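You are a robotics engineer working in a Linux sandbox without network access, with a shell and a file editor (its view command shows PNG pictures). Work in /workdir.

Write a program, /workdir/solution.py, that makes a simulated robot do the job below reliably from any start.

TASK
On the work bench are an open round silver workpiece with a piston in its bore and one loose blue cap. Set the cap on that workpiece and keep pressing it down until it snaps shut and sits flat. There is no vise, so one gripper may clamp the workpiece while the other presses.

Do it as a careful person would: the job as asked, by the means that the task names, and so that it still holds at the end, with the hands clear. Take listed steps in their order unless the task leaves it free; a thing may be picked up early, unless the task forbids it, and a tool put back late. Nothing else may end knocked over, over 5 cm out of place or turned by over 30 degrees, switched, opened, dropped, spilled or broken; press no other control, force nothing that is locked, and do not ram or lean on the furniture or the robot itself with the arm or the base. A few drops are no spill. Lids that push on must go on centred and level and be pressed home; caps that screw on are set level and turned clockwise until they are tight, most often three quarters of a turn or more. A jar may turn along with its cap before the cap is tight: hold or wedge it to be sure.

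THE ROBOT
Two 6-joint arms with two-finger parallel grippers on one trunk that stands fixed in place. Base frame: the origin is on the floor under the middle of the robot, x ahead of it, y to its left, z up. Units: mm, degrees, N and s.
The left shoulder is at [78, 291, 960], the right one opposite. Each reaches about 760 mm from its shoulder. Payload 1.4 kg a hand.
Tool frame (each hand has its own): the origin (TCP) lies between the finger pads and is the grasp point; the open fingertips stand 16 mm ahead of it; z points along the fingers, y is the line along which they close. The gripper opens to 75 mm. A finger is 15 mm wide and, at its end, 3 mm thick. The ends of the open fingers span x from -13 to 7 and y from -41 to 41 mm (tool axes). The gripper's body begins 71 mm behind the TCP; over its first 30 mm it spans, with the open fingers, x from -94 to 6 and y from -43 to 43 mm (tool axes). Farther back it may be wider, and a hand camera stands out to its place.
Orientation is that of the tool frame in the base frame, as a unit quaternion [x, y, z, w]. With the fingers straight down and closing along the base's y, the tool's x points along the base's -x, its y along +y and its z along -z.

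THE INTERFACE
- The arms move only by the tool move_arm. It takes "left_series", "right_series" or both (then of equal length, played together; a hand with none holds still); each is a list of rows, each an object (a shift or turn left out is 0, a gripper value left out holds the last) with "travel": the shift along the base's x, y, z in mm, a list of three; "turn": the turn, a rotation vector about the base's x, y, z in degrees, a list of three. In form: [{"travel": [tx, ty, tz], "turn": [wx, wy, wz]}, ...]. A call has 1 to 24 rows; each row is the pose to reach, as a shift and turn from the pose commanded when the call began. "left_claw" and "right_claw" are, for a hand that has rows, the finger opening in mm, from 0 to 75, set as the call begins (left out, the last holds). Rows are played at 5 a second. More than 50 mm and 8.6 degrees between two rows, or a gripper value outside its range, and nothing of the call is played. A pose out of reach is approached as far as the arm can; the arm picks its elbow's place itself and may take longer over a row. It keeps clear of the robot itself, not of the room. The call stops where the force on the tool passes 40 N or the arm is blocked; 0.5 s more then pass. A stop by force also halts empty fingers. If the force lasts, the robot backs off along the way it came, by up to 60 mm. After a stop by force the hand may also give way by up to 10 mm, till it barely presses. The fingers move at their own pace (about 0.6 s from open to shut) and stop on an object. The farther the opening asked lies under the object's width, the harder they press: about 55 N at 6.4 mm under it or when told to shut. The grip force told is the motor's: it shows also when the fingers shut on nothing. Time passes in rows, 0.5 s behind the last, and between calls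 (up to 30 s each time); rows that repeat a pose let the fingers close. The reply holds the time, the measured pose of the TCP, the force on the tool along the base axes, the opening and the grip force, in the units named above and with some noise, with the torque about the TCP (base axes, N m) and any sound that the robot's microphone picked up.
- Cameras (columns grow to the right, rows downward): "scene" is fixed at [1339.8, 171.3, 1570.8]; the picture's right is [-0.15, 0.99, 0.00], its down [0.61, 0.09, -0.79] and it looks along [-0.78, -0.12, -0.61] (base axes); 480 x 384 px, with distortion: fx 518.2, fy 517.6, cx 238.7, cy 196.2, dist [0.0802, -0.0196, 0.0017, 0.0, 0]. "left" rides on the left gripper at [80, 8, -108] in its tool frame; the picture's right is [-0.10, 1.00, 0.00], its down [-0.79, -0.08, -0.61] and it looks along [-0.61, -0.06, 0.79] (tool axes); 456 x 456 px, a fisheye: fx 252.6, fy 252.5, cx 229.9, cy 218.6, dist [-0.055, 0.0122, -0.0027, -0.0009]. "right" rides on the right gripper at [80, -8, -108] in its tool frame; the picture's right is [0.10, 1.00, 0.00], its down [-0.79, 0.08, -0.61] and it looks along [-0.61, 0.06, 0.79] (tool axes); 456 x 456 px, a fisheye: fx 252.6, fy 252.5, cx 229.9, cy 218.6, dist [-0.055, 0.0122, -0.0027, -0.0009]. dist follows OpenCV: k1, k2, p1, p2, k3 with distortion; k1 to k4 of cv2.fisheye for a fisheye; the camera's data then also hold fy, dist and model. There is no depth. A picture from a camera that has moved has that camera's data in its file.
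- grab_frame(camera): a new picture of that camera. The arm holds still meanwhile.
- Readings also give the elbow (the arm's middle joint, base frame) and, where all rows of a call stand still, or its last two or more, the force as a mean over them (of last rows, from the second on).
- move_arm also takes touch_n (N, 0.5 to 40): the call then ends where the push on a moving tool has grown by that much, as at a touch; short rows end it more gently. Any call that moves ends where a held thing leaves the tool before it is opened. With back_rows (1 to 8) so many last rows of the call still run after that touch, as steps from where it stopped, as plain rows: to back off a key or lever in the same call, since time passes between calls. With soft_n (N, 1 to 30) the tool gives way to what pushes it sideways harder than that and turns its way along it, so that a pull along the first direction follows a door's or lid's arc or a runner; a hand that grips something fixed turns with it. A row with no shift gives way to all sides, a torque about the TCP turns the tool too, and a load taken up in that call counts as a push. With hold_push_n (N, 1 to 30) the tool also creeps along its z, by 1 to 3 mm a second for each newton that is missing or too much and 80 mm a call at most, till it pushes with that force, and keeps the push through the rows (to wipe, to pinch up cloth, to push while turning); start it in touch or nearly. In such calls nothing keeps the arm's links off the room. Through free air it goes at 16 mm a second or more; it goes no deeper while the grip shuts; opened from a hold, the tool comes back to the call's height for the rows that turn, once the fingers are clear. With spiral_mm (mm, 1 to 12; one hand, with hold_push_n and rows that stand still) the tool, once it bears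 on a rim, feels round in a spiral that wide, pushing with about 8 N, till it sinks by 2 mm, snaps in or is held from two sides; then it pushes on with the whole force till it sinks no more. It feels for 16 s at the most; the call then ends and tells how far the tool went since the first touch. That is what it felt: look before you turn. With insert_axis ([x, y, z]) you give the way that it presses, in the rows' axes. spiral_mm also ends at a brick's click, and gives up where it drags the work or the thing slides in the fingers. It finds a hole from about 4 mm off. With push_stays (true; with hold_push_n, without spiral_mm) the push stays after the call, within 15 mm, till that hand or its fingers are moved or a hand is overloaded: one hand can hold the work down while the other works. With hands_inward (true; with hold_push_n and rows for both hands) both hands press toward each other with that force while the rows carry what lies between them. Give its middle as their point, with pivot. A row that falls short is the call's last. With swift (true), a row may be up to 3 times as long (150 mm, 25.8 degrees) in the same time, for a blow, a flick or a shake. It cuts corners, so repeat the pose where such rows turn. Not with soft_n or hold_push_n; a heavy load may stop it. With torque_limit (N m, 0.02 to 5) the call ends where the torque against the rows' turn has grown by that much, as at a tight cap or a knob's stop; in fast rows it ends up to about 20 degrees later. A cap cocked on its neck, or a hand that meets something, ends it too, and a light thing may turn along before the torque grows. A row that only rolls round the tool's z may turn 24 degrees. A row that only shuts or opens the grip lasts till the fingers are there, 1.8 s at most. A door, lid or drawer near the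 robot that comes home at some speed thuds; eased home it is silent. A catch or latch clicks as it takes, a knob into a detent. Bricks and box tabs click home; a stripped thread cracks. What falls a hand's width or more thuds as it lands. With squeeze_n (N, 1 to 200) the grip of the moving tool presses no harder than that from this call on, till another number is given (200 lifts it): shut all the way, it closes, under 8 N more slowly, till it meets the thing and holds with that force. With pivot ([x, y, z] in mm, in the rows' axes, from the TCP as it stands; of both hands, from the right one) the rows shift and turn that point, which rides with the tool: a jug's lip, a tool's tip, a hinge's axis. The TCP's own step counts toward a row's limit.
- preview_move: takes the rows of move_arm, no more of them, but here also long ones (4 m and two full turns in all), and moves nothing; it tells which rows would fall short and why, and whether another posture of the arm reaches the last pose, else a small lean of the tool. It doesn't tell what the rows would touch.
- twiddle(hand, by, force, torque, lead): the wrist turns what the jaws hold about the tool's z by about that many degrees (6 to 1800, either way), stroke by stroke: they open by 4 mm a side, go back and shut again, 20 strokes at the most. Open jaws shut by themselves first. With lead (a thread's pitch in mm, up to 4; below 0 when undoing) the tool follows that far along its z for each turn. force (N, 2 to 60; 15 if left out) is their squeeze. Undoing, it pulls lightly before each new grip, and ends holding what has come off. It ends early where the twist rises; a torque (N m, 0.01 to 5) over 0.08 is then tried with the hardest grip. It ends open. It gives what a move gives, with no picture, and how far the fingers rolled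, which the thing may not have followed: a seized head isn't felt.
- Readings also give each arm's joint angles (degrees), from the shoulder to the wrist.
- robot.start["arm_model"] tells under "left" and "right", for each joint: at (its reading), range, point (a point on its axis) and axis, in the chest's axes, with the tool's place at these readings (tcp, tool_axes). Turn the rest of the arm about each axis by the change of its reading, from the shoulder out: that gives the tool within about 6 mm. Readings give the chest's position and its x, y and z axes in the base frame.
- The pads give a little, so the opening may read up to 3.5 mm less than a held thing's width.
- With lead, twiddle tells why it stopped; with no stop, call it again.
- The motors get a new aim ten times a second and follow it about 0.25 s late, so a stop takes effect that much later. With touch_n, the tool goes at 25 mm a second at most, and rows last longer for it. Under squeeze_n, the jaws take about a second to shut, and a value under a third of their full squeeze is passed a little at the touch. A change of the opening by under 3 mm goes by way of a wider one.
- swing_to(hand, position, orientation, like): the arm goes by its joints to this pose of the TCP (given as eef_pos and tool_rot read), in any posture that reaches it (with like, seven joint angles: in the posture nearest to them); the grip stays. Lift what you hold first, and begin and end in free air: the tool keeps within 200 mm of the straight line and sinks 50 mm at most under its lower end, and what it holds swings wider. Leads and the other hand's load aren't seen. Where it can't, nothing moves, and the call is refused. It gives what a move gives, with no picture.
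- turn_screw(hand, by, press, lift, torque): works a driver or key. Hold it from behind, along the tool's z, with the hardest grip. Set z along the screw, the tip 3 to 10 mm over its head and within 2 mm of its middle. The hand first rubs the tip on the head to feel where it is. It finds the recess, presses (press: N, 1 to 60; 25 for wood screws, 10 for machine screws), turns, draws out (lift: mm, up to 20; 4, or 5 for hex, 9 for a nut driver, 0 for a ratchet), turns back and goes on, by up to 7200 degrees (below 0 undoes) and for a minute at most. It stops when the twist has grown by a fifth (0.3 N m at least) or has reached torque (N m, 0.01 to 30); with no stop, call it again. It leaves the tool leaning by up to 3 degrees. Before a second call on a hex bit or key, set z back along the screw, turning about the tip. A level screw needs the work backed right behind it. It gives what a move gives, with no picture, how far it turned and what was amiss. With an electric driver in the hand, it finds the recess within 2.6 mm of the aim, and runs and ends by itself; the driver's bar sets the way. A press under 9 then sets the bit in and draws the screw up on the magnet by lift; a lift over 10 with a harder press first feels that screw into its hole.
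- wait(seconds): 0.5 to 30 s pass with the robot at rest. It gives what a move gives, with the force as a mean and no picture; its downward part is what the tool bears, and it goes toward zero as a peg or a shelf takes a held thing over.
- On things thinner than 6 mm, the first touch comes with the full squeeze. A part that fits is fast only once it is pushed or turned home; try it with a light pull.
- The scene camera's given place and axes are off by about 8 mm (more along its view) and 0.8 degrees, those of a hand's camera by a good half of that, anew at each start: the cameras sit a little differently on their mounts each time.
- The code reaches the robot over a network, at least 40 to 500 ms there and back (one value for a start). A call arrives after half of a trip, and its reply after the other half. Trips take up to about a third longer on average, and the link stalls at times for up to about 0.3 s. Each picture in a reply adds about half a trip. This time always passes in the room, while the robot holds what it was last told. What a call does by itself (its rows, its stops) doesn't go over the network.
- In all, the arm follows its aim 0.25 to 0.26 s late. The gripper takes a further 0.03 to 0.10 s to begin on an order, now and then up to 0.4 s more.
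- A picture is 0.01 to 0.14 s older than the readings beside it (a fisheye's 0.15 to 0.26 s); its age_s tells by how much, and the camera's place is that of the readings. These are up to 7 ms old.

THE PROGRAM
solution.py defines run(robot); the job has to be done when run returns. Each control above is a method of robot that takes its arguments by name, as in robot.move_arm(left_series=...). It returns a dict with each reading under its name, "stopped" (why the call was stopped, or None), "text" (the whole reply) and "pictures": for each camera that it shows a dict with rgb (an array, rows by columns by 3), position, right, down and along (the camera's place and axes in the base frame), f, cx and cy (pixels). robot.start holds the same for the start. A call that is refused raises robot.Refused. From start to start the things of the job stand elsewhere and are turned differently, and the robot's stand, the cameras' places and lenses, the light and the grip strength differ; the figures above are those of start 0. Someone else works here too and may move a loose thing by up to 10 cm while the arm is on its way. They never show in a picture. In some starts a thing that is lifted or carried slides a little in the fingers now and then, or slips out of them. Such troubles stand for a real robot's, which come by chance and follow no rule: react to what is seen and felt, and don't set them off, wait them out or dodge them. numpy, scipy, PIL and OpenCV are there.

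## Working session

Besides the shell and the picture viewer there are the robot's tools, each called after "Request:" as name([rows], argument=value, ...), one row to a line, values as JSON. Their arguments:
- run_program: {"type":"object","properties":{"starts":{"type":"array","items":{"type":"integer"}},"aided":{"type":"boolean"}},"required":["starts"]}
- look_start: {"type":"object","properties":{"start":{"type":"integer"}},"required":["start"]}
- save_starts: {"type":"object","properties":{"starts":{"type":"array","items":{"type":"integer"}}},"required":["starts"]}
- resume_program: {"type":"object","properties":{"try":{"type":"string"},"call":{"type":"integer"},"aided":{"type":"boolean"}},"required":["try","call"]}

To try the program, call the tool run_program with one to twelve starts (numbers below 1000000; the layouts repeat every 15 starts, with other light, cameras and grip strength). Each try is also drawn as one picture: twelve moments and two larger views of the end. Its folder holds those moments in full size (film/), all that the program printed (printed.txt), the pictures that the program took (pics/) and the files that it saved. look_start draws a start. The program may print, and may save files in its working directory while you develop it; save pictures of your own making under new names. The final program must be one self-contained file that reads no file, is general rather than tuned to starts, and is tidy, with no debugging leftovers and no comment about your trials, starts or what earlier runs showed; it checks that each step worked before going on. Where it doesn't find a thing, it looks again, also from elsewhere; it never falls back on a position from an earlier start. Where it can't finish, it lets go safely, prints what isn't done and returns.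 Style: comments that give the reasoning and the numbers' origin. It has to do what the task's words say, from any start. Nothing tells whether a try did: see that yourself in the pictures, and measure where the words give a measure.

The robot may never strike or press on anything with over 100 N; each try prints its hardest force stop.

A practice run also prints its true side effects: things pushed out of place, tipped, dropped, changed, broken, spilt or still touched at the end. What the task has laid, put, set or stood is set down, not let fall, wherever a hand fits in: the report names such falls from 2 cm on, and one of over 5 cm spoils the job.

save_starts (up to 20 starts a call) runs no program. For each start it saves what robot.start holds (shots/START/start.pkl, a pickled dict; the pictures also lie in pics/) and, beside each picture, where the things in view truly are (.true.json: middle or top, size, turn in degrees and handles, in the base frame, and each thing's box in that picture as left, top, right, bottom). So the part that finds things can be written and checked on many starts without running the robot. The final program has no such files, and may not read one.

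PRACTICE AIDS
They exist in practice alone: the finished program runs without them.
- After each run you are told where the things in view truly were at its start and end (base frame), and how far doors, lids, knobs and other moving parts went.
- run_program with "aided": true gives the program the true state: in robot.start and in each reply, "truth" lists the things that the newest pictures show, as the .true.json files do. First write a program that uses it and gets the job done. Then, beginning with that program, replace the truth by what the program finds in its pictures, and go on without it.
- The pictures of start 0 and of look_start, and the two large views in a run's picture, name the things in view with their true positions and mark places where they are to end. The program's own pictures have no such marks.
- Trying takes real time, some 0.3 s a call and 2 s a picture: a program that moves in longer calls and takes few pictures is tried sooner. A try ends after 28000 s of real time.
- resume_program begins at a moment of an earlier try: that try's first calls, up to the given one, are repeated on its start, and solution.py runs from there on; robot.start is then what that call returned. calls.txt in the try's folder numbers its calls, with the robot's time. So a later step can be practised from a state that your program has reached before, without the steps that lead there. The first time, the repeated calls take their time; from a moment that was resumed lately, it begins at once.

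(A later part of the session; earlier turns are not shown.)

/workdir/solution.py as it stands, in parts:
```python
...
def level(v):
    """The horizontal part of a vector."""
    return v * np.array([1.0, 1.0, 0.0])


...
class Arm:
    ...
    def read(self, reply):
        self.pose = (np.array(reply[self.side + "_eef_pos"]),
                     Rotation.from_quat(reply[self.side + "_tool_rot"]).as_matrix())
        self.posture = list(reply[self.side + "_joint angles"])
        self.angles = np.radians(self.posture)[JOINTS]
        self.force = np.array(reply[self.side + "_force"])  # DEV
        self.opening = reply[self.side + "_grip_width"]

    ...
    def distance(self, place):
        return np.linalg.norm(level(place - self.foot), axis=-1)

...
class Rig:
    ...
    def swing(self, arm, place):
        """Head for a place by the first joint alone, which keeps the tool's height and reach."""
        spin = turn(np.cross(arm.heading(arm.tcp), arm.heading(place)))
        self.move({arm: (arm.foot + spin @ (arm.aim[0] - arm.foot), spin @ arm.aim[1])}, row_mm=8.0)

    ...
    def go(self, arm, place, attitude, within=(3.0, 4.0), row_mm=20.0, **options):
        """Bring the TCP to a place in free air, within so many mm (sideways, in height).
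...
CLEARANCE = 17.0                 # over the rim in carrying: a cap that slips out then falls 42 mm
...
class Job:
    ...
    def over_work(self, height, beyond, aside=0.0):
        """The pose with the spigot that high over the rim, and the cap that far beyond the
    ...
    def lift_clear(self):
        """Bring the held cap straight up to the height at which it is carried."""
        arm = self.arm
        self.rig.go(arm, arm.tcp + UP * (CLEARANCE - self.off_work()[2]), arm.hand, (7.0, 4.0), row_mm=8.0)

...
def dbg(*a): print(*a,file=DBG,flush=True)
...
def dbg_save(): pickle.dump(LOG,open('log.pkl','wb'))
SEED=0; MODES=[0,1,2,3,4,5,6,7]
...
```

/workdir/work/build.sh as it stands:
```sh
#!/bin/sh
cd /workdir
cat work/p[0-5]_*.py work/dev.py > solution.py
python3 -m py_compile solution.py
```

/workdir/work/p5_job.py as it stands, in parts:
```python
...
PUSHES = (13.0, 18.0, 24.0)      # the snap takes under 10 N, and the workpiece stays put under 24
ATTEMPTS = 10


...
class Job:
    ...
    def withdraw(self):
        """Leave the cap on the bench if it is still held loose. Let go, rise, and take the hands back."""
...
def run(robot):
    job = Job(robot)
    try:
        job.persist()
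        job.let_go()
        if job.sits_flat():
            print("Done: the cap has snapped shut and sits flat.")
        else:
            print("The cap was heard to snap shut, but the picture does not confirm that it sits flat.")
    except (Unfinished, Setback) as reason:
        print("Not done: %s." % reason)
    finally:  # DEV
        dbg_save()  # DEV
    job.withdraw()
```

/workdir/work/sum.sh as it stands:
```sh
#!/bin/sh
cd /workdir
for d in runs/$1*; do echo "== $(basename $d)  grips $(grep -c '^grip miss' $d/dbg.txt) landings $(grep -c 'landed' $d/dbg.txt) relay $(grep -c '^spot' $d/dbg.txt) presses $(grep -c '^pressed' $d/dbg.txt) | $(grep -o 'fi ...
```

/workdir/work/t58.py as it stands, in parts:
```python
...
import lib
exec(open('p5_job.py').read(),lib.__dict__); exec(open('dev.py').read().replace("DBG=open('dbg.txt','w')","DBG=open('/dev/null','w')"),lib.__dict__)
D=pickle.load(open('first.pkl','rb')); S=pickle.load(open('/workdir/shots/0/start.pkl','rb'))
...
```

```bash
cd /workdir; sh work/sum.sh 053; grep -h -E '^offset' runs/053*/dbg.txt | cut -c1-70
```

```text
== 053_start107  grips 1 landings 1 relay 0 presses 1 |  [0.  0.7] 0.98 gap 0.1 1.73 TRUE [ 0.  0. -3.] tilt 0 W [569.   4.]
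== 053_start12  grips 1 landings 1 relay 0 presses 1 |  [0.7 0.5] 1.00 gap 0.0 2.74 TRUE [ 0.  0. -3.] tilt 0 W [598.  89.]
== 053_start122  grips 1 landings 1 relay 0 presses 1 |  [-0.2  1.2] 0.99 gap 0.3 1.78 TRUE [ 0.  0. -3.] tilt 0 W [567.   2.]
== 053_start137  grips 2 landings 1 relay 0 presses 1 |  [1.1 1. ] 0.99 gap -0.1 2.05 TRUE [ 0.  0. -3.] tilt 0 W [570.   3.]
== 053_start139  grips 1 landings 1 relay 0 presses 1 |  [0.7 0.7] 1.00 gap 0.2 1.69 TRUE [ 0.  0. -3.] tilt 0 W [555.  50.]
== 053_start147  grips 3 landings 1 relay 0 presses 1 |  [0.9 0.9] 1.00 gap -0.1 2.71 TRUE [ 0.  0. -3.] tilt 0 W [598.  89.]
== 053_start152  grips 2 landings 1 relay 0 presses 1 |  [1.  1.1] 0.98 gap 0.0 1.90 TRUE [ 0.  0. -3.] tilt 0 W [569.   4.]
== 053_start154  grips 1 landings 1 relay 0 presses 1 |  [-0.  1.] 1.00 gap 0.4 1.74 TRUE [ 0.  0. -3.] tilt 0 W [554.  50.]
== 053_start2  grips 3 landings 1 relay 0 presses 1 |  [0.6 1.6] 1.00 gap 0.0 1.81 TRUE [ 0.  0. -3.] tilt 0 W [562.  -1.]
== 053_start4  grips 1 landings 1 relay 0 presses 1 |  [0.7 1.1] 1.00 gap 0.2 1.69 TRUE [ 0.  0. -3.] tilt 0 W [555.  50.]
offset [-8.  -0.3 12.7] TRUE [-4.5  0.4 11. ] tilt 1 W [564.   0.]
offset [-6.3  0.3  7.9] TRUE [-3.1  0.7  7. ] tilt 1 W [564.   0.]
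offset [-7.2  0.3 13.2] TRUE [-6.6  1.1 12. ] tilt 0 W [600.  89.]
offset [-5.   1.   3.3] TRUE [-5.2  1.3  3. ] tilt 0 W [600.  89.]
offset [-6.9  0.4  2.9] TRUE [-8.8  1.4  3. ] tilt 1 W [600.  89.]
offset [-10.8  -3.6   8. ] TRUE [-10.7  -4.    8. ] tilt 1 W [564.   0
offset [-10.   -0.8   7.8] TRUE [-8.6 -0.6  8. ] tilt 1 W [564.   0.]
offset [-7.8  0.6  4.8] TRUE [-6.7  0.6  4. ] tilt 1 W [564.   0.]
offset [-7.7  0.7 14.4] TRUE [-1.2  1.9 11. ] tilt 1 W [564.   0.]
offset [-5.6  1.4  6.3] TRUE [0.2 2.2 5. ] tilt 1 W [564.   0.]
offset [-6.   1.5  4.9] TRUE [-1.2  1.9  4. ] tilt 1 W [564.   0.]
offset [-6.8  2.1  7.7] TRUE [-2.9  2.9  6. ] tilt 1 W [564.   0.]
offset [-6.4  1.6  6.1] TRUE [-2.6  1.6  5. ] tilt 1 W [564.   0.]
offset [-7.3 -0.5  6.4] TRUE [-3.6 -0.1  5. ] tilt 0 W [564.   0.]
offset [-9.   4.7 16.4] TRUE [-6.6  4.5 16. ] tilt 2 W [556.  50.]
offset [-7.2  2.   4.8] TRUE [-5.5  2.6  5. ] tilt 0 W [556.  50.]
offset [-7.4  0.3  4.9] TRUE [-6.6  0.9  5. ] tilt 0 W [556.  50.]
offset [-9.6 -0.9 12.8] TRUE [-11.4  -0.4  13. ] tilt 1 W [600.  89.]
offset [-7.4  1.1  6.6] TRUE [-10.2   1.2   7. ] tilt 1 W [600.  89.]
offset [-7.6  1.1  4.2] TRUE [-10.2   1.2   5. ] tilt 1 W [600.  89.]
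offset [-7.7  0.9  4.8] TRUE [-8.8  1.4  5. ] tilt 1 W [600.  89.]
offset [-9.1 -0.4 10.7] TRUE [-5.8  0.1 10. ] tilt 1 W [564.   0.]
offset [-6.6  0.5  6.4] TRUE [-3.1  0.7  6. ] tilt 1 W [564.   0.]
offset [-6.5  5.3 16.8] TRUE [-6.   5.4 16. ] tilt 2 W [556.  50.]
offset [-7.9  2.6  5.3] TRUE [-8.6  3.4  5. ] tilt 1 W [556.  50.]
offset [-8.2 -0.3  4.6] TRUE [-8.   0.7  5. ] tilt 1 W [556.  50.]
offset [-10.2  -2.2  14.3] TRUE [-11.   -2.6  14. ] tilt 0 W [564.   0
offset [-8.   0.2  6.5] TRUE [-8.1  0.3  7. ] tilt 1 W [564.   0.]
offset [-8.2  4.3 13.9] TRUE [-6.6  4.5 14. ] tilt 0 W [556.  50.]
offset [-8.3  2.4  5.1] TRUE [-6.3  3.1  5. ] tilt 0 W [556.  50.]
offset [-7.8  1.2  4.9] TRUE [-6.1  1.7  5. ] tilt 0 W [556.  50.]
offset [-7.7  0.   4.7] TRUE [-5.8  0.3  5. ] tilt 0 W [556.  50.]
```

```bash
cd /workdir/work; cat > x10.py <<'E'

# practice harness: at one stage the belief is shifted, as if the part had been moved from there
def _setup(job, robot):
    job.rng = np.random.default_rng(int(abs(robot.start['left_eef_pos'][0]) * 10) + SEED)
    job.mode = MODES[int(job.rng.integers(len(MODES)))]; job.looks = 0; job.done_shift = False
_init = Job.__init__
def init(self, robot): _init(self, robot); _setup(self, robot)
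Job.__init__ = init
def _shift(job, own, other):
    for _ in range(2000):
        a = job.rng.uniform(0, 2 * np.pi); d = job.rng.uniform(40, 100) * np.array([np.cos(a), np.sin(a), 0])
        p = own + d
        if np.linalg.norm(level(p - other)) > 85 and d[0] > -55 and job.arm.distance(p) < max(job.arm.distance(own), 640): break
    dbg('!! SHIFT mode', job.mode, d); job.done_shift = True
    return p
_survey = Job.survey
def survey(self):
    _survey(self)
    if self.mode == 0 and not self.done_shift: self.cap = _shift(self, self.cap, self.work)
    if self.mode == 7 and not self.done_shift: self.work = _shift(self, self.work, self.cap)
Job.survey = survey
_sb = Job.sight_both
def sb(self):
    p = _sb(self); self.looks += 1
    if self.mode == self.looks and self.mode <= 3 and not self.done_shift: self.cap = _shift(self, self.cap, self.work)
    return p
Job.sight_both = sb
_lb = Job.look_from_beside
def lb(self, beyond):
    if self.mode == 4 and not self.done_shift: self.work = _shift(self, self.work, self.cap)
    v = _lb(self, beyond)
    if self.mode == 5 and not self.done_shift: self.work = _shift(self, self.work, self.cap)
    return v
Job.look_from_beside = lb
_land = Job.land
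def land(self):
    if self.mode == 6 and not self.done_shift:
        self.lift_clear(); self.work = _shift(self, self.work, self.cap)
        self.rig.swing(self.arm, self.work); self.rig.go(self.arm, *self.over_work(CLEARANCE, -7.5)); self.rig.go(self.arm, *self.over_work(6.0, -7.5))
    _land(self)
Job.land = land
E
sh build.sh; (echo "SEED=0; MODES=[0,1,2,3,4,5,6,7]"; cat x10.py) >> ../solution.py
```

```text
(no output)
```

Request:
run_program(starts=[2,3,4,5,6,7,8,9,12,17,18,19], aided=true)

```text
start 2: the program ran to its end; ended at 117 s after 65 calls; force stops 0; side effects: none; picture: runs/054_start2/film.png
truly, at the start (base frame, mm): capped workpiece middle [564.0, 0.0, 797.0], turned -90.0 degrees; cap middle [610.0, -130.0, 791.0], turned -90.0 degrees; fitted piston middle [564.0, 0.0, 800.0], turned -170.0 degrees
truly, at the end (base frame, mm): capped workpiece middle [562.0, 0.0, 797.0], turned -91.0 degrees; cap middle [562.0, 0.0, 813.0], turned -76.0 degrees; fitted piston middle [562.0, 0.0, 800.0], turned -170.0 degrees
truly, parts that move: kitchen scale tare button slides from 0 (shut) to 2 (open) mm: -0 at the start, -0 to -0 on the way, -0 at the end
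Done: the cap has snapped shut and sits flat.

start 3: the program ran to its end; ended at 330 s after 159 calls; force stops 0; side effects: none; picture: runs/054_start3/film.png
truly, at the start (base frame, mm): capped workpiece middle [573.0, 50.0, 797.0], turned -90.0 degrees; fitted piston middle [573.0, 50.0, 800.0], turned -170.0 degrees; cap middle [610.0, -80.0, 791.0], turned -90.0 degrees
truly, at the end (base frame, mm): capped workpiece middle [569.0, 47.0, 797.0], turned -88.0 degrees; cap middle [569.0, 47.0, 813.0], turned -78.0 degrees; fitted piston middle [569.0, 47.0, 800.0], turned -168.0 degrees
truly, parts that move: kitchen scale tare button slides from 0 (shut) to 2 (open) mm: -0 at the start, -0 to -0 on the way, -0 at the end
Done: the cap has snapped shut and sits flat.

start 4: the program ran to its end; ended at 122 s after 66 calls; force stops 0; side effects: none; picture: runs/054_start4/film.png
truly, at the start (base frame, mm): capped workpiece middle [556.0, 50.0, 797.0], turned -90.0 degrees; fitted piston middle [556.0, 50.0, 800.0], turned -170.0 degrees; cap middle [610.0, -80.0, 791.0], turned -90.0 degrees
truly, at the end (base frame, mm): capped workpiece middle [561.0, 56.0, 797.0], turned -91.0 degrees; cap middle [561.0, 56.0, 813.0], turned -76.0 degrees; fitted piston middle [562.0, 56.0, 800.0], turned -170.0 degrees
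truly, parts that move: kitchen scale tare button slides from 0 (shut) to 2 (open) mm: -0 at the start, -0 to -0 on the way, -0 at the end
Done: the cap has snapped shut and sits flat.

start 5: the program ran to its end; ended at 257 s after 122 calls; force stops 0; side effects: none; picture: runs/054_start5/film.png
truly, at the start (base frame, mm): capped workpiece middle [672.0, 0.0, 797.0], turned -90.0 degrees; cap middle [660.0, -130.0, 791.0], turned -90.0 degrees; fitted piston middle [672.0, 0.0, 800.0], turned -170.0 degrees
truly, at the end (base frame, mm): capped workpiece middle [670.0, 1.0, 797.0], turned -89.0 degrees; cap middle [670.0, 1.0, 813.0], turned -78.0 degrees
truly, parts that move: kitchen scale tare button slides from 0 (shut) to 2 (open) mm: -0 at the start, -0 to -0 on the way, -0 at the end
Done: the cap has snapped shut and sits flat.

start 6: the program ran to its end; ended at 133 s after 63 calls; force stops 0; side effects: none; picture: runs/054_start6/film.png
truly, at the start (base frame, mm): capped workpiece middle [566.0, 50.0, 797.0], turned -90.0 degrees; fitted piston middle [566.0, 50.0, 800.0], turned -170.0 degrees; cap middle [610.0, -80.0, 791.0], turned -90.0 degrees
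truly, at the end (base frame, mm): capped workpiece middle [565.0, 49.0, 797.0], turned -90.0 degrees; cap middle [565.0, 49.0, 813.0], turned -78.0 degrees; fitted piston middle [565.0, 48.0, 800.0], turned -170.0 degrees
truly, parts that move: kitchen scale tare button slides from 0 (shut) to 2 (open) mm: -0 at the start, -0 to -0 on the way, -0 at the end
Done: the cap has snapped shut and sits flat.

start 7: the program ran to its end; ended at 290 s after 158 calls; force stops 0; side effects: none; picture: runs/054_start7/film.png
truly, at the start (base frame, mm): capped workpiece middle [621.0, 50.0, 797.0], turned -90.0 degrees; fitted piston middle [621.0, 50.0, 800.0], turned -170.0 degrees; cap middle [660.0, -80.0, 791.0], turned -90.0 degrees
truly, at the end (base frame, mm): capped workpiece middle [619.0, 49.0, 797.0], turned -91.0 degrees; cap middle [619.0, 49.0, 813.0], turned -78.0 degrees; fitted piston middle [619.0, 49.0, 800.0], turned -169.0 degrees
truly, parts that move: cap press ram slides from 0 (shut) to 95 (open) mm: 0 at the start, 0 to 0 on the way, 0 at the end; kitchen scale tare button slides from 0 (shut) to 2 (open) mm: -0 at the start, -0 to -0 on the way, -0 at the end
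Done: the cap has snapped shut and sits flat.

start 8: the program ran to its end; ended at 139 s after 75 calls; force stops 0; side effects: none; picture: runs/054_start8/film.png
truly, at the start (base frame, mm): capped workpiece middle [603.0, 50.0, 797.0], turned -90.0 degrees; fitted piston middle [603.0, 50.0, 800.0], turned -170.0 degrees; cap middle [660.0, -80.0, 791.0], turned -90.0 degrees
truly, at the end (base frame, mm): capped workpiece middle [602.0, 50.0, 797.0], turned -91.0 degrees; cap middle [602.0, 50.0, 813.0], turned -78.0 degrees; fitted piston middle [602.0, 50.0, 800.0], turned -170.0 degrees
truly, parts that move: kitchen scale tare button slides from 0 (shut) to 2 (open) mm: -0 at the start, -0 to -0 on the way, -0 at the end
Done: the cap has snapped shut and sits flat.

start 9: the program ran to its end; ended at 125 s after 74 calls; force stops 0; side effects: none; picture: runs/054_start9/film.png
truly, at the start (base frame, mm): capped workpiece middle [617.0, 0.0, 797.0], turned -90.0 degrees; fitted piston middle [617.0, 0.0, 800.0], turned -170.0 degrees; cap middle [660.0, -130.0, 791.0], turned -90.0 degrees
truly, at the end (base frame, mm): capped workpiece middle [621.0, 3.0, 797.0], turned -90.0 degrees; cap middle [621.0, 3.0, 813.0], turned -77.0 degrees; fitted piston middle [621.0, 3.0, 800.0], turned -168.0 degrees
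truly, parts that move: kitchen scale tare button slides from 0 (shut) to 2 (open) mm: -0 at the start, -0 to -0 on the way, -0 at the end
Done: the cap has snapped shut and sits flat.

start 12: the program ran to its end; ended at 133 s after 68 calls; force stops 0; side effects: none; picture: runs/054_start12/film.png
truly, at the start (base frame, mm): capped workpiece middle [600.0, 89.0, 797.0], turned -90.0 degrees; cap middle [610.0, -80.0, 791.0], turned -90.0 degrees; fitted piston middle [600.0, 89.0, 800.0], turned -170.0 degrees
truly, at the end (base frame, mm): capped workpiece middle [597.0, 89.0, 797.0], turned -89.0 degrees; cap middle [597.0, 89.0, 813.0], turned -76.0 degrees; fitted piston middle [597.0, 89.0, 800.0], turned -169.0 degrees
truly, parts that move: kitchen scale tare button slides from 0 (shut) to 2 (open) mm: -0 at the start, -0 to -0 on the way, -0 at the end
Done: the cap has snapped shut and sits flat.

start 17: the program ran to its end; ended at 135 s after 74 calls; force stops 0; side effects: none; picture: runs/054_start17/film.png
truly, at the start (base frame, mm): capped workpiece middle [564.0, 0.0, 797.0], turned -90.0 degrees; fitted piston middle [564.0, 0.0, 800.0], turned -170.0 degrees; cap middle [610.0, -130.0, 791.0], turned -90.0 degrees
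truly, at the end (base frame, mm): capped workpiece middle [571.0, 4.0, 797.0], turned -90.0 degrees; cap middle [571.0, 4.0, 813.0], turned -77.0 degrees; fitted piston middle [571.0, 4.0, 800.0], turned -169.0 degrees
truly, parts that move: kitchen scale tare button slides from 0 (shut) to 2 (open) mm: -0 at the start, -0 to -0 on the way, -0 at the end
Done: the cap has snapped shut and sits flat.

start 18: the program ran to its end; ended at 267 s after 164 calls; force stops 0; side effects: none; picture: runs/054_start18/film.png
truly, at the start (base frame, mm): capped workpiece middle [573.0, 50.0, 797.0], turned -90.0 degrees; fitted piston middle [573.0, 50.0, 800.0], turned -170.0 degrees; cap middle [610.0, -80.0, 791.0], turned -90.0 degrees
truly, at the end (base frame, mm): capped workpiece middle [573.0, 50.0, 797.0], turned -89.0 degrees; cap middle [573.0, 50.0, 813.0], turned -77.0 degrees; fitted piston middle [573.0, 50.0, 800.0], turned -168.0 degrees
truly, parts that move: kitchen scale tare button slides from 0 (shut) to 2 (open) mm: -0 at the start, -0 to -0 on the way, -0 at the end; measure button slides from 0 (shut) to 4 (open) mm: -0 at the start, -0 to -0 on the way, -0 at the end
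Done: the cap has snapped shut and sits flat.

start 19: the program ran to its end; ended at 134 s after 74 calls; force stops 0; side effects: none; picture: runs/054_start19/film.png
truly, at the start (base frame, mm): capped workpiece middle [556.0, 50.0, 797.0], turned -90.0 degrees; fitted piston middle [556.0, 50.0, 800.0], turned -170.0 degrees; cap middle [610.0, -80.0, 791.0], turned -90.0 degrees
truly, at the end (base frame, mm): capped workpiece middle [554.0, 49.0, 797.0], turned -90.0 degrees; cap middle [554.0, 49.0, 813.0], turned -77.0 degrees; fitted piston middle [554.0, 49.0, 800.0], turned -169.0 degrees
truly, parts that move: kitchen scale tare button slides from 0 (shut) to 2 (open) mm: -0 at the start, -0 to -0 on the way, -0 at the end
Done: the cap has snapped shut and sits flat.
```

```bash
cd /workdir; sh work/sum.sh 054
```

```text
== 054_start12  grips 1 landings 1 relay 0 presses 1 |  [0.9 0.7] 1.00 gap -0.1 2.72 TRUE [ 0.  0. -3.] tilt 0 W [597.  89.]
!! SHIFT mode 2 [-37.2  35.    0. ]
== 054_start17  grips 2 landings 1 relay 0 presses 1 |  [1.1 0.8] 0.98 gap -0.1 1.78 TRUE [ 0.  0. -3.] tilt 0 W [571.   4.]
!! SHIFT mode 7 [-30.8  80.5   0. ]
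== 054_start18  grips 4 landings 2 relay 1 presses 1 |  [0.4 0.6] 0.98 gap 0.0 1.79 TRUE [ 0.  0. -3.] tilt 0 W [573.  50.]
!! SHIFT mode 6 [-54.5  49.8   0. ]
!! setback there is no workpiece under the cap
== 054_start19  grips 1 landings 1 relay 0 presses 1 |  [0.7 0.6] 1.00 gap 0.0 1.85 TRUE [ 0.  0. -3.] tilt 0 W [554.  49.]
!! SHIFT mode 5 [-52.5 -35.5   0. ]
== 054_start2  grips 1 landings 1 relay 0 presses 1 |  [0.4 1. ] 1.00 gap -0.1 1.75 TRUE [ 0.  0. -3.] tilt 0 W [562.   0.]
!! SHIFT mode 3 [42.5  0.1  0. ]
== 054_start3  grips 2 landings 2 relay 1 presses 1 |  [0.4 0.2] 1.00 gap 0.2 1.78 TRUE [ 0.  0. -3.] tilt 0 W [569.  47.]
!! SHIFT mode 6 [-19.4 -35.8   0. ]
!! setback there is no workpiece under the cap
== 054_start4  grips 1 landings 1 relay 0 presses 1 |  [-0.   1.4] 0.99 gap 0.4 1.75 TRUE [ 0.  0. -3.] tilt 0 W [561.  56.]
!! SHIFT mode 3 [ -0.4 -79.5   0. ]
== 054_start5  grips 5 landings 1 relay 1 presses 1 |  [ 0.6 -0.2] 1.00 gap -0.1 3.59 TRUE [ 0.  0. -3.] tilt 0 W [670.   1.
!! SHIFT mode 4 [-51.5 -25.8   0. ]
!! setback the workpiece is out of sight
== 054_start6  grips 1 landings 1 relay 0 presses 1 |  [0.9 0.7] 1.00 gap 0.0 2.47 TRUE [ 0.  0. -3.] tilt 0 W [565.  49.]
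!! SHIFT mode 1 [-31.8  42.3   0. ]
== 054_start7  grips 7 landings 1 relay 1 presses 1 |  [ 1.8 -0.2] 1.00 gap 0.0 3.03 TRUE [ 0.  0. -3.] tilt 0 W [619.  49.]
!! SHIFT mode 5 [-47.3 -80.9   0. ]
!! setback the workpiece is out of sight
== 054_start8  grips 1 landings 1 relay 0 presses 1 |  [1.1 1.7] 0.99 gap 0.5 1.73 TRUE [ 0.  0. -3.] tilt 0 W [602.  50.]
!! SHIFT mode 1 [ 15.4 -56.7   0. ]
== 054_start9  grips 1 landings 1 relay 0 presses 1 |  [0.8 0.7] 1.00 gap 0.1 1.83 TRUE [ 0.  0. -3.] tilt 0 W [621.   3.]
!! SHIFT mode 4 [-39.  -73.2   0. ]
```

```bash
cd /workdir/work; python3 - <<'E'
s=open('p5_job.py').read()
def rep(a,b):
    global s
    assert s.count(a)==1,(s.count(a),a)
    s=s.replace(a,b)
rep('''    finally:  # DEV
        dbg_save()  # DEV
    job.withdraw()
''','''    finally:
        dbg_save()  # DEV
        job.withdraw()
''')
rep('ATTEMPTS = 10\n','ATTEMPTS = 14                    # a handover uses up one, a cap that slips out two\n')
open('p5_job.py','w').write(s)
E
cat > final.sh <<'E'
#!/bin/sh
cd /workdir
cat work/p[0-5]_*.py | grep -v '# DEV' > solution.py
python3 -m py_compile solution.py
E
sh final.sh; cd ..; wc solution.py; grep -n 'dbg\|truth' solution.py; awk 'length>120{print FILENAME": "FNR": "length}' solution.py; python3 -m pyflakes solution.py 2>&1 | head; sed -n '/-- the job/,$p' solution.py | sed -n 1,300p
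```

```text
 1212  8006 61867 solution.py
solution.py: 856: 124
python3.13: No module named pyflakes
# ---------------------------------------------------------------- the job

APEX = np.array([6.0, 0.0, 16.0])     # the lowest corner of the leaning fingertips (tool frame)
# The corner is aimed 6 mm below the disc's top (it sags 1 mm more as the fingers shut) and just
# past its middle, where the pads touch it. Less deep than GOOD_DEPTHS the hold is slight; deeper,
# the fingertips land on the rim before the cap is home.
GRIP_DEPTH, GRIP_PAST, GOOD_DEPTHS = 6.0, 0.5, (5.2, 8.4)
# Two openings, and how far aside each needs the workpiece: half of it, a finger, and the radius.
OPEN, NARROW, ROOM, LEAST_ROOM = 66.0, 50.0, 62.0, 52.0
# The pads hold 0.6 N for each newton of squeeze. Held loosely, the cap swivels under 3 N at its edge.
FIRM, LOOSE = 30.0, 9.0
# The hand leans outward to reach. Its camera hangs under it: at 52 degrees that clears the bench by
# 7 mm when the cap is taken, and at 61 degrees by as much when the cap lies on the workpiece.
# At less than 40 degrees the held cap hides the rim from the camera.
LEAST_LEAN, BENCH_LEAN, WORK_LEAN = 40.0, 52.0, 61.0
CLEARANCE = 17.0                 # over the rim in carrying: a cap that slips out then falls 42 mm
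# Qualities of a fit. The cap scores about 1 and other blue things up to 0.8; the workpiece scores
# 0.55 to 0.8 and other edges up to 0.6. Less will do for a part that shows about where it was.
CAP_SURE, CAP_SEEN = 0.88, 0.7
WORK_SURE, WORK_SEEN, WORK_STILL_THERE = 0.65, 0.53, 0.4
NEARBY = 110.0                   # someone may move a part by 100 mm
# Along the line of sight the workpiece may seem 3 mm nearer or 4 mm farther than it is, but the bore
# takes the spigot from just 2 mm off. So the cap is landed to one side and drawn across the bore,
# from and to these mm beyond its middle: outward, and at a second try inward.
SWEEPS = ((-7.5, 3.5), (3.5, -9.0))
PUSHES = (13.0, 18.0, 24.0)      # the snap takes under 10 N, and the workpiece stays put under 24
ATTEMPTS = 14                    # a handover uses up one, a cap that slips out two


class Unfinished(Exception):
    """The job can't be done."""


class Job:
    def __init__(self, robot):
        self.rig = Rig(robot)
        self.arm = self.rig.arms[0]      # the one at work
        self.cap = self.work = None      # the middles of their tops, as last seen standing
        self.tipped = False              # whether the loose cap leans on something
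        self.held = None                 # the cap's top and axis in the tool frame
        self.bench_picture = None        # the bench round the cap, before it was taken
        self.landings = self.handovers = 0
        self.made_room = False           # whether the workpiece has been drawn aside

    # ---- looking

    def plausible(self, tops):
        """Whether parts there lie below the resting hands, and not far beyond the arms' 760 mm."""
        return np.any([(np.linalg.norm(tops - arm.foot, axis=-1) < 830) & (tops[..., 2] < arm.home[0][2] - 80)
                       for arm in self.rig.arms], 0)

    def caps_in(self, view):
        """The caps that seem to lie flat. If none does, those that lean near its last place."""
        def near(cap):
            return np.linalg.norm(cap.top - self.cap) < NEARBY

        caps = [cap for cap in find_caps(view) if self.plausible(cap.top)]
        if self.cap is None:
            return [cap for cap in caps if cap.quality > CAP_SURE]
        return ([cap for cap in caps + [fit_cap(view, self.cap)]
                 if cap.quality > (CAP_SEEN if near(cap) else CAP_SURE) and abs(cap.top[2] - self.cap[2]) < 70]
                or [cap for cap in find_caps(view, TIPPED) if near(cap)])

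    def seek_work(self, view, around, within, heights):
        """A wide search, kept to what stands on the bench and within reach."""
        def allowed(tops):
            on_bench = bench_share(view, around - UP * WORK_HEIGHT, tops - UP * WORK_HEIGHT, (30, 40)) > 0.45
            return on_bench & self.plausible(tops)

        return find_work(view, around, within, heights, allowed)

    def on_work(self, top):
        return np.linalg.norm(level(top - self.work)) < 1.5 * RADIUS

    def room(self, arm, top):
        """How far aside the workpiece stands from the fingers that take a cap there, or from the
        camera that hangs 135 mm behind them."""
        ahead, way = arm.heading(top), self.work - top
        return abs(way @ np.cross(UP, ahead)) if -180 < way @ ahead < 28 else np.inf

    def survey(self):
        """Find both parts roughly, with the hands at their resting height: first round the place
        where the cap last showed, or straight ahead, then farther to the sides and nearer by."""
        rig = self.rig
        cap, middle = None, np.array([rig.arms[0].span + 150, 0.0, 0.0]) if self.cap is None else self.cap
        for aside, nearer in ((100, 0), (70, 70), (190, 0), (160, 150), (300, 30), (420, 100)):
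            aims = {}
            for arm in rig.arms:
                place = level(middle) + arm.outward * aside + UP * arm.home[0][2]
                place = place - arm.heading(place) * (110 + nearer)
                aims[arm] = arm.aim_for(place, arm.attitude(place, 22.0))
            rig.move(aims, claws={arm: 75.0 for arm in rig.arms})
            views = []
            for arm in rig.arms:
                picture = rig.picture(arm)
                arm.calibrate(picture)
                views.append(arm.view(picture))
            # The nearer a thing, the better its measure.
            caps = [(found.quality / np.linalg.norm(found.top - view.eye), found.top)
                    for view in views for found in self.caps_in(view)]
            cap = max(caps, key=lambda pair: pair[0])[1] if caps else cap
            if cap is None:
                continue
            middle = cap
            works = [self.seek_work(view, cap + UP * (WORK_HEIGHT - CAP_HEIGHT), 400, 40) for view in views]
            work = max(works, key=lambda found: found.quality)
            if work.quality > WORK_SEEN:
                self.cap, self.work = cap, work.top
                return
            if self.work is not None and np.linalg.norm(level(cap - self.work)) < 2.5 * RADIUS:     # hidden under it
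                self.cap = cap
                return
        raise Unfinished("the %s is nowhere to be seen" % ("cap" if cap is None else "workpiece"))

    def sight_work(self, view, within, heights):
        """Measure the workpiece near its last place, else as far off as someone may have moved it."""
        near = find_work(view, self.work, within, heights)
        far = near if near.quality > WORK_SURE else self.seek_work(view, self.work, NEARBY + 30, max(heights, 8))
        if far.quality > max(WORK_SEEN, near.quality + 0.08):
            return far
        return near if near.quality > WORK_STILL_THERE else None

    def sight_both(self):
        """Measure the loose cap and, where it shows, the workpiece. Gives the picture."""
        arm = self.arm
        picture = self.rig.picture(arm)
        if arm.mount_agreement < 0.8:
            arm.calibrate(picture)
        view = arm.view(picture)
        caps = [cap for cap in self.caps_in(view) if np.linalg.norm(cap.top - self.cap) < 2 * NEARBY]
        if not caps:
            raise Lost("the cap is out of sight")
        cap = max(caps, key=lambda found: found.quality - np.linalg.norm(found.top - self.cap) / 500)
        self.cap, self.tipped = cap.top, tilt(cap.axis) > 22
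        # On the bench the cap lies level, which shows the true vertical, and the workpiece's height.
        # From over 200 mm its outline is too coarse for the one and gives the other to 20 mm.
        close = np.linalg.norm(cap.top - view.eye) < 200
        if close:
            arm.least_reserve = 3.0
        if not self.tipped:
            if self.on_work(cap.top):
                self.work[2] = cap.top[2] - CAP_HEIGHT
                return picture
            if close:
                self.cap = arm.level_by(cap)
                view = arm.view(picture)
            self.work[2] = self.cap[2] + WORK_HEIGHT - CAP_HEIGHT
        if view.eye[2] - self.work[2] > 40:
            work = self.sight_work(view, 60, 5 if close and not self.tipped else 20)
            self.work = work.top if work else self.work
        return picture

    def sight_held(self):
        """Measure how the cap lies in the fingers now, for it may have slid. Gives the view."""
        arm = self.arm
        view = arm.view(self.rig.picture(arm))
        top = arm.tcp + arm.hand @ self.held[0]
        cap = fit_cap(view, top, arm.hand @ self.held[1], 0.3)
        if cap.quality < CAP_SEEN:
            cap = max([cap] + [fit_cap(view, found.top, found.axis, 0.1) for found in find_caps(view)
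                               if np.linalg.norm(found.top - top) < 25], key=lambda found: found.quality)
        # The pads give, so the opening reads up to 3.5 mm under the cap's width.
        if not 2 * RADIUS - 5 < arm.opening < 2 * RADIUS + 3 or cap.quality < 0.5:
            self.cap, self.held = top, None
            raise Setback("the cap is not in the fingers")
        self.held = (cap.top - arm.tcp) @ arm.hand, cap.axis @ arm.hand
        return view

    def held_cap(self):
        return Sighting(self.arm.tcp + self.arm.hand @ self.held[0], self.arm.hand @ self.held[1], 1.0)

    def grip_depth(self):
        return (self.held[0] - APEX) @ self.held[1]

    # ---- leaning

    def lean_at(self, corner):
        """The lean that gets the fingers' corner there. A nearly straight elbow steers badly,
        so it is kept bent as long as that takes no more than a moderate lean."""
        return max(self.arm.lean_for(corner, APEX, 5.0), min(self.arm.lean_for(corner, APEX, 25.0), BENCH_LEAN), LEAST_LEAN)

    def lean_to_place(self):
        """The lean needed where the cap is drawn farthest over the workpiece."""
        beyond = self.arm.heading(self.work) * (GRIP_PAST + SWEEPS[0][1])
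        return self.lean_at(self.work + beyond + UP * (DISC - GRIP_DEPTH))

    def choose_hand(self):
        """The hand that needs to stretch least for both parts, if it gets to the cap at all.
        The cap lies lower, which costs as much as 25 mm more distance."""
        arms = self.rig.arms
        best = min(arms, key=lambda arm: max(arm.distance(self.cap) + 25, arm.distance(self.work)))
        if best.lean_for(self.cap - UP * GRIP_DEPTH, APEX, 4.0) <= BENCH_LEAN + 2:
            return best
        return min(arms, key=lambda arm: arm.distance(self.cap))

    def better_left_to_other(self):
        """Whether to hand the cap over by way of the bench; less readily once that has been tried."""
        return (self.lean_to_place() > WORK_LEAN + 2 * self.handovers - 1
                and self.rig.other(self.arm).distance(self.work) < self.arm.distance(self.work) - 25)

    def holding_pose(self, top, least_lean, most_lean):
        """TCP and attitude that bring the held cap's top to `top`, as level as the lean allows."""
        level_lean = np.degrees(np.arctan2(-self.held[1][0], -self.held[1][2]))
        attitude = self.arm.attitude(top, min(max(level_lean, least_lean), most_lean))
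        return top - attitude @ self.held[0], attitude

    def over_work(self, height, beyond, aside=0.0):
        """The pose with the spigot that high over the rim, and the cap that far beyond the
        workpiece's middle and to its left."""
        arm, ahead = self.arm, self.arm.heading(self.work)
        least = arm.lean_for(self.work + ahead * SWEEPS[0][1] + UP * DISC, self.held[0], 4.0)
        top = self.work + ahead * beyond + UP * (CAP_HEIGHT + height)
        top = arm.foot + turn(UP * aside / arm.distance(top)) @ (top - arm.foot)
        return self.holding_pose(top, max(least, LEAST_LEAN - 12), np.clip(least, WORK_LEAN, WORK_LEAN + 2))

    def off_work(self):
        """How far the held cap is beyond the workpiece's middle, to its left, and over its rim."""
        ahead = self.arm.heading(self.work)
        return np.array([ahead, np.cross(UP, ahead), UP]) @ (self.held_cap().top - self.work - UP * CAP_HEIGHT)

    def badly_held(self):
        """Whether the cap has slid too far in the fingers to be set on."""
        axis = self.over_work(0.0, 0.0)[1] @ self.held[1]
        return not GOOD_DEPTHS[0] - 1.7 < self.grip_depth() < GOOD_DEPTHS[1] + 0.9 or tilt(axis) > 16

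    # ---- the steps

    def pick(self):
        """Take the cap by its sides, at the lean that it will be set on with, and lift it.
        If the workpiece is in the way, make room instead."""
        rig, arm = self.rig, self.arm
        place = self.cap + UP * 120 - arm.heading(self.cap) * 60
        rig.move({arm: arm.aim_for(place, arm.attitude(place, 32.0))}, claws={arm: OPEN})
        self.bench_picture = self.sight_both()
        heights = [48.0, 20.0]           # a fresh look from each of these
        for _ in range(10):
            corner = self.cap + arm.heading(self.cap) * GRIP_PAST - UP * GRIP_DEPTH
            least = arm.lean_for(corner, APEX, 4.0)
            wanted = max(self.lean_at(corner), 0.0 if self.better_left_to_other() else self.lean_to_place())
            room = np.inf if self.on_work(self.cap) else self.room(arm, self.cap)
            if len(heights) < 2:
                if least > WORK_LEAN + 5:
                    raise Setback("the cap lies out of reach")
                leaning = self.tipped and np.linalg.norm(self.cap - self.work) < 3 * RADIUS
                if (room < LEAST_ROOM or leaning) and not self.made_room:
                    return self.make_room()
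                if self.tipped:
                    raise Unfinished("the cap has fallen on its edge")
            # More lean than BENCH_LEAN serves only if the reach demands it; it is then a far cap
            # near the bench's front edge, beyond which the camera hangs free.
            most = WORK_LEAN if self.on_work(self.cap) else BENCH_LEAN
            attitude = arm.attitude(corner, min(max(least, min(wanted, most)), WORK_LEAN + 2))
            grip, opening = corner - attitude @ APEX, NARROW if room < ROOM else OPEN
            if heights:
                rig.go(arm, grip + UP * heights.pop(0), attitude, row_mm=15.0, claws={arm: opening})
            elif self.grasp(grip, attitude, opening):
                return self.lift_clear()
            before = self.cap
            self.sight_both()
            if np.linalg.norm(level(self.cap - before)) > 20 and len(heights) < 1:     # moved: rise, then follow
                rig.go(arm, level(arm.tcp) + UP * (grip[2] + 60), attitude, (8.0, 6.0))
                heights = [60.0, 20.0]
        raise Setback("the fingers get no good hold of the cap")

    def make_room(self):
        """Hook the shut fingertips into the bore and draw the workpiece aside, once, and by well under
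        the 50 mm that it may move. A cap that leans on it then comes down flat."""
        rig, arm = self.rig, self.arm
        way = np.cross(UP, arm.heading(self.cap))
        way = way * np.copysign(1.0, way @ (self.work - self.cap))
        attitude = arm.attitude(self.work, min(self.lean_at(self.work), WORK_LEAN))
        # The gap between the piston's pin and the bore's wall lies 7 mm out and is 5 mm deep.
        hook = way * 7.0 - attitude @ APEX
        high = self.work + hook + UP * 45.0          # the arm may sag by 20 mm as it crosses over
        rig.go(arm, level(arm.tcp) + UP * high[2], attitude, (8.0, 6.0), row_mm=10.0)
        rig.move({arm: arm.aim}, claws={arm: 0.0}, rest=3, squeeze_n=FIRM)
        for height in (45.0, 20.0):
            rig.go(arm, self.work + hook + UP * height, attitude, row_mm=8.0)
            work = self.sight_work(arm.view(rig.picture(arm)), 30, 6)
            self.work = work.top if work else self.work
        rig.go(arm, self.work + hook + UP * 12.0, attitude, (1.5, 3.0), row_mm=5.0)
        rig.lower(arm, self.work + hook - UP * 8.0)
        self.made_room = True
        rig.nudge(arm, way * 42.0, free=False)        # the workpiece follows by about 35 mm
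        self.rise()

    def grasp(self, grip, attitude, opening):
        """Shut the fingers on the cap. If the arm has crept meanwhile, open them again."""
        rig, arm = self.rig, self.arm
        rig.go(arm, grip + UP * max(0.0, min(8.0, arm.tcp[2] - grip[2])), attitude, (1.0, 3.5), row_mm=5.0)
        rig.go(arm, grip, attitude, (1.5, 1.6), row_mm=3.0)
        # An aim left below the tool would let it creep on down.
        slack = UP * np.clip(arm.tcp[2] - arm.aim[0][2] - 2.0, 0.0, 6.0)
        self.held = (self.cap - arm.tcp) @ arm.hand * [1, 0, 1], UP @ arm.hand
        rig.nudge(arm, slack, claws={arm: 0.0}, rest=6, squeeze_n=FIRM)
        self.sight_held()
        if GOOD_DEPTHS[0] < self.grip_depth() < GOOD_DEPTHS[1]:
            return True
        self.held = None
        rig.move({arm: arm.aim}, claws={arm: opening}, rest=3)
```

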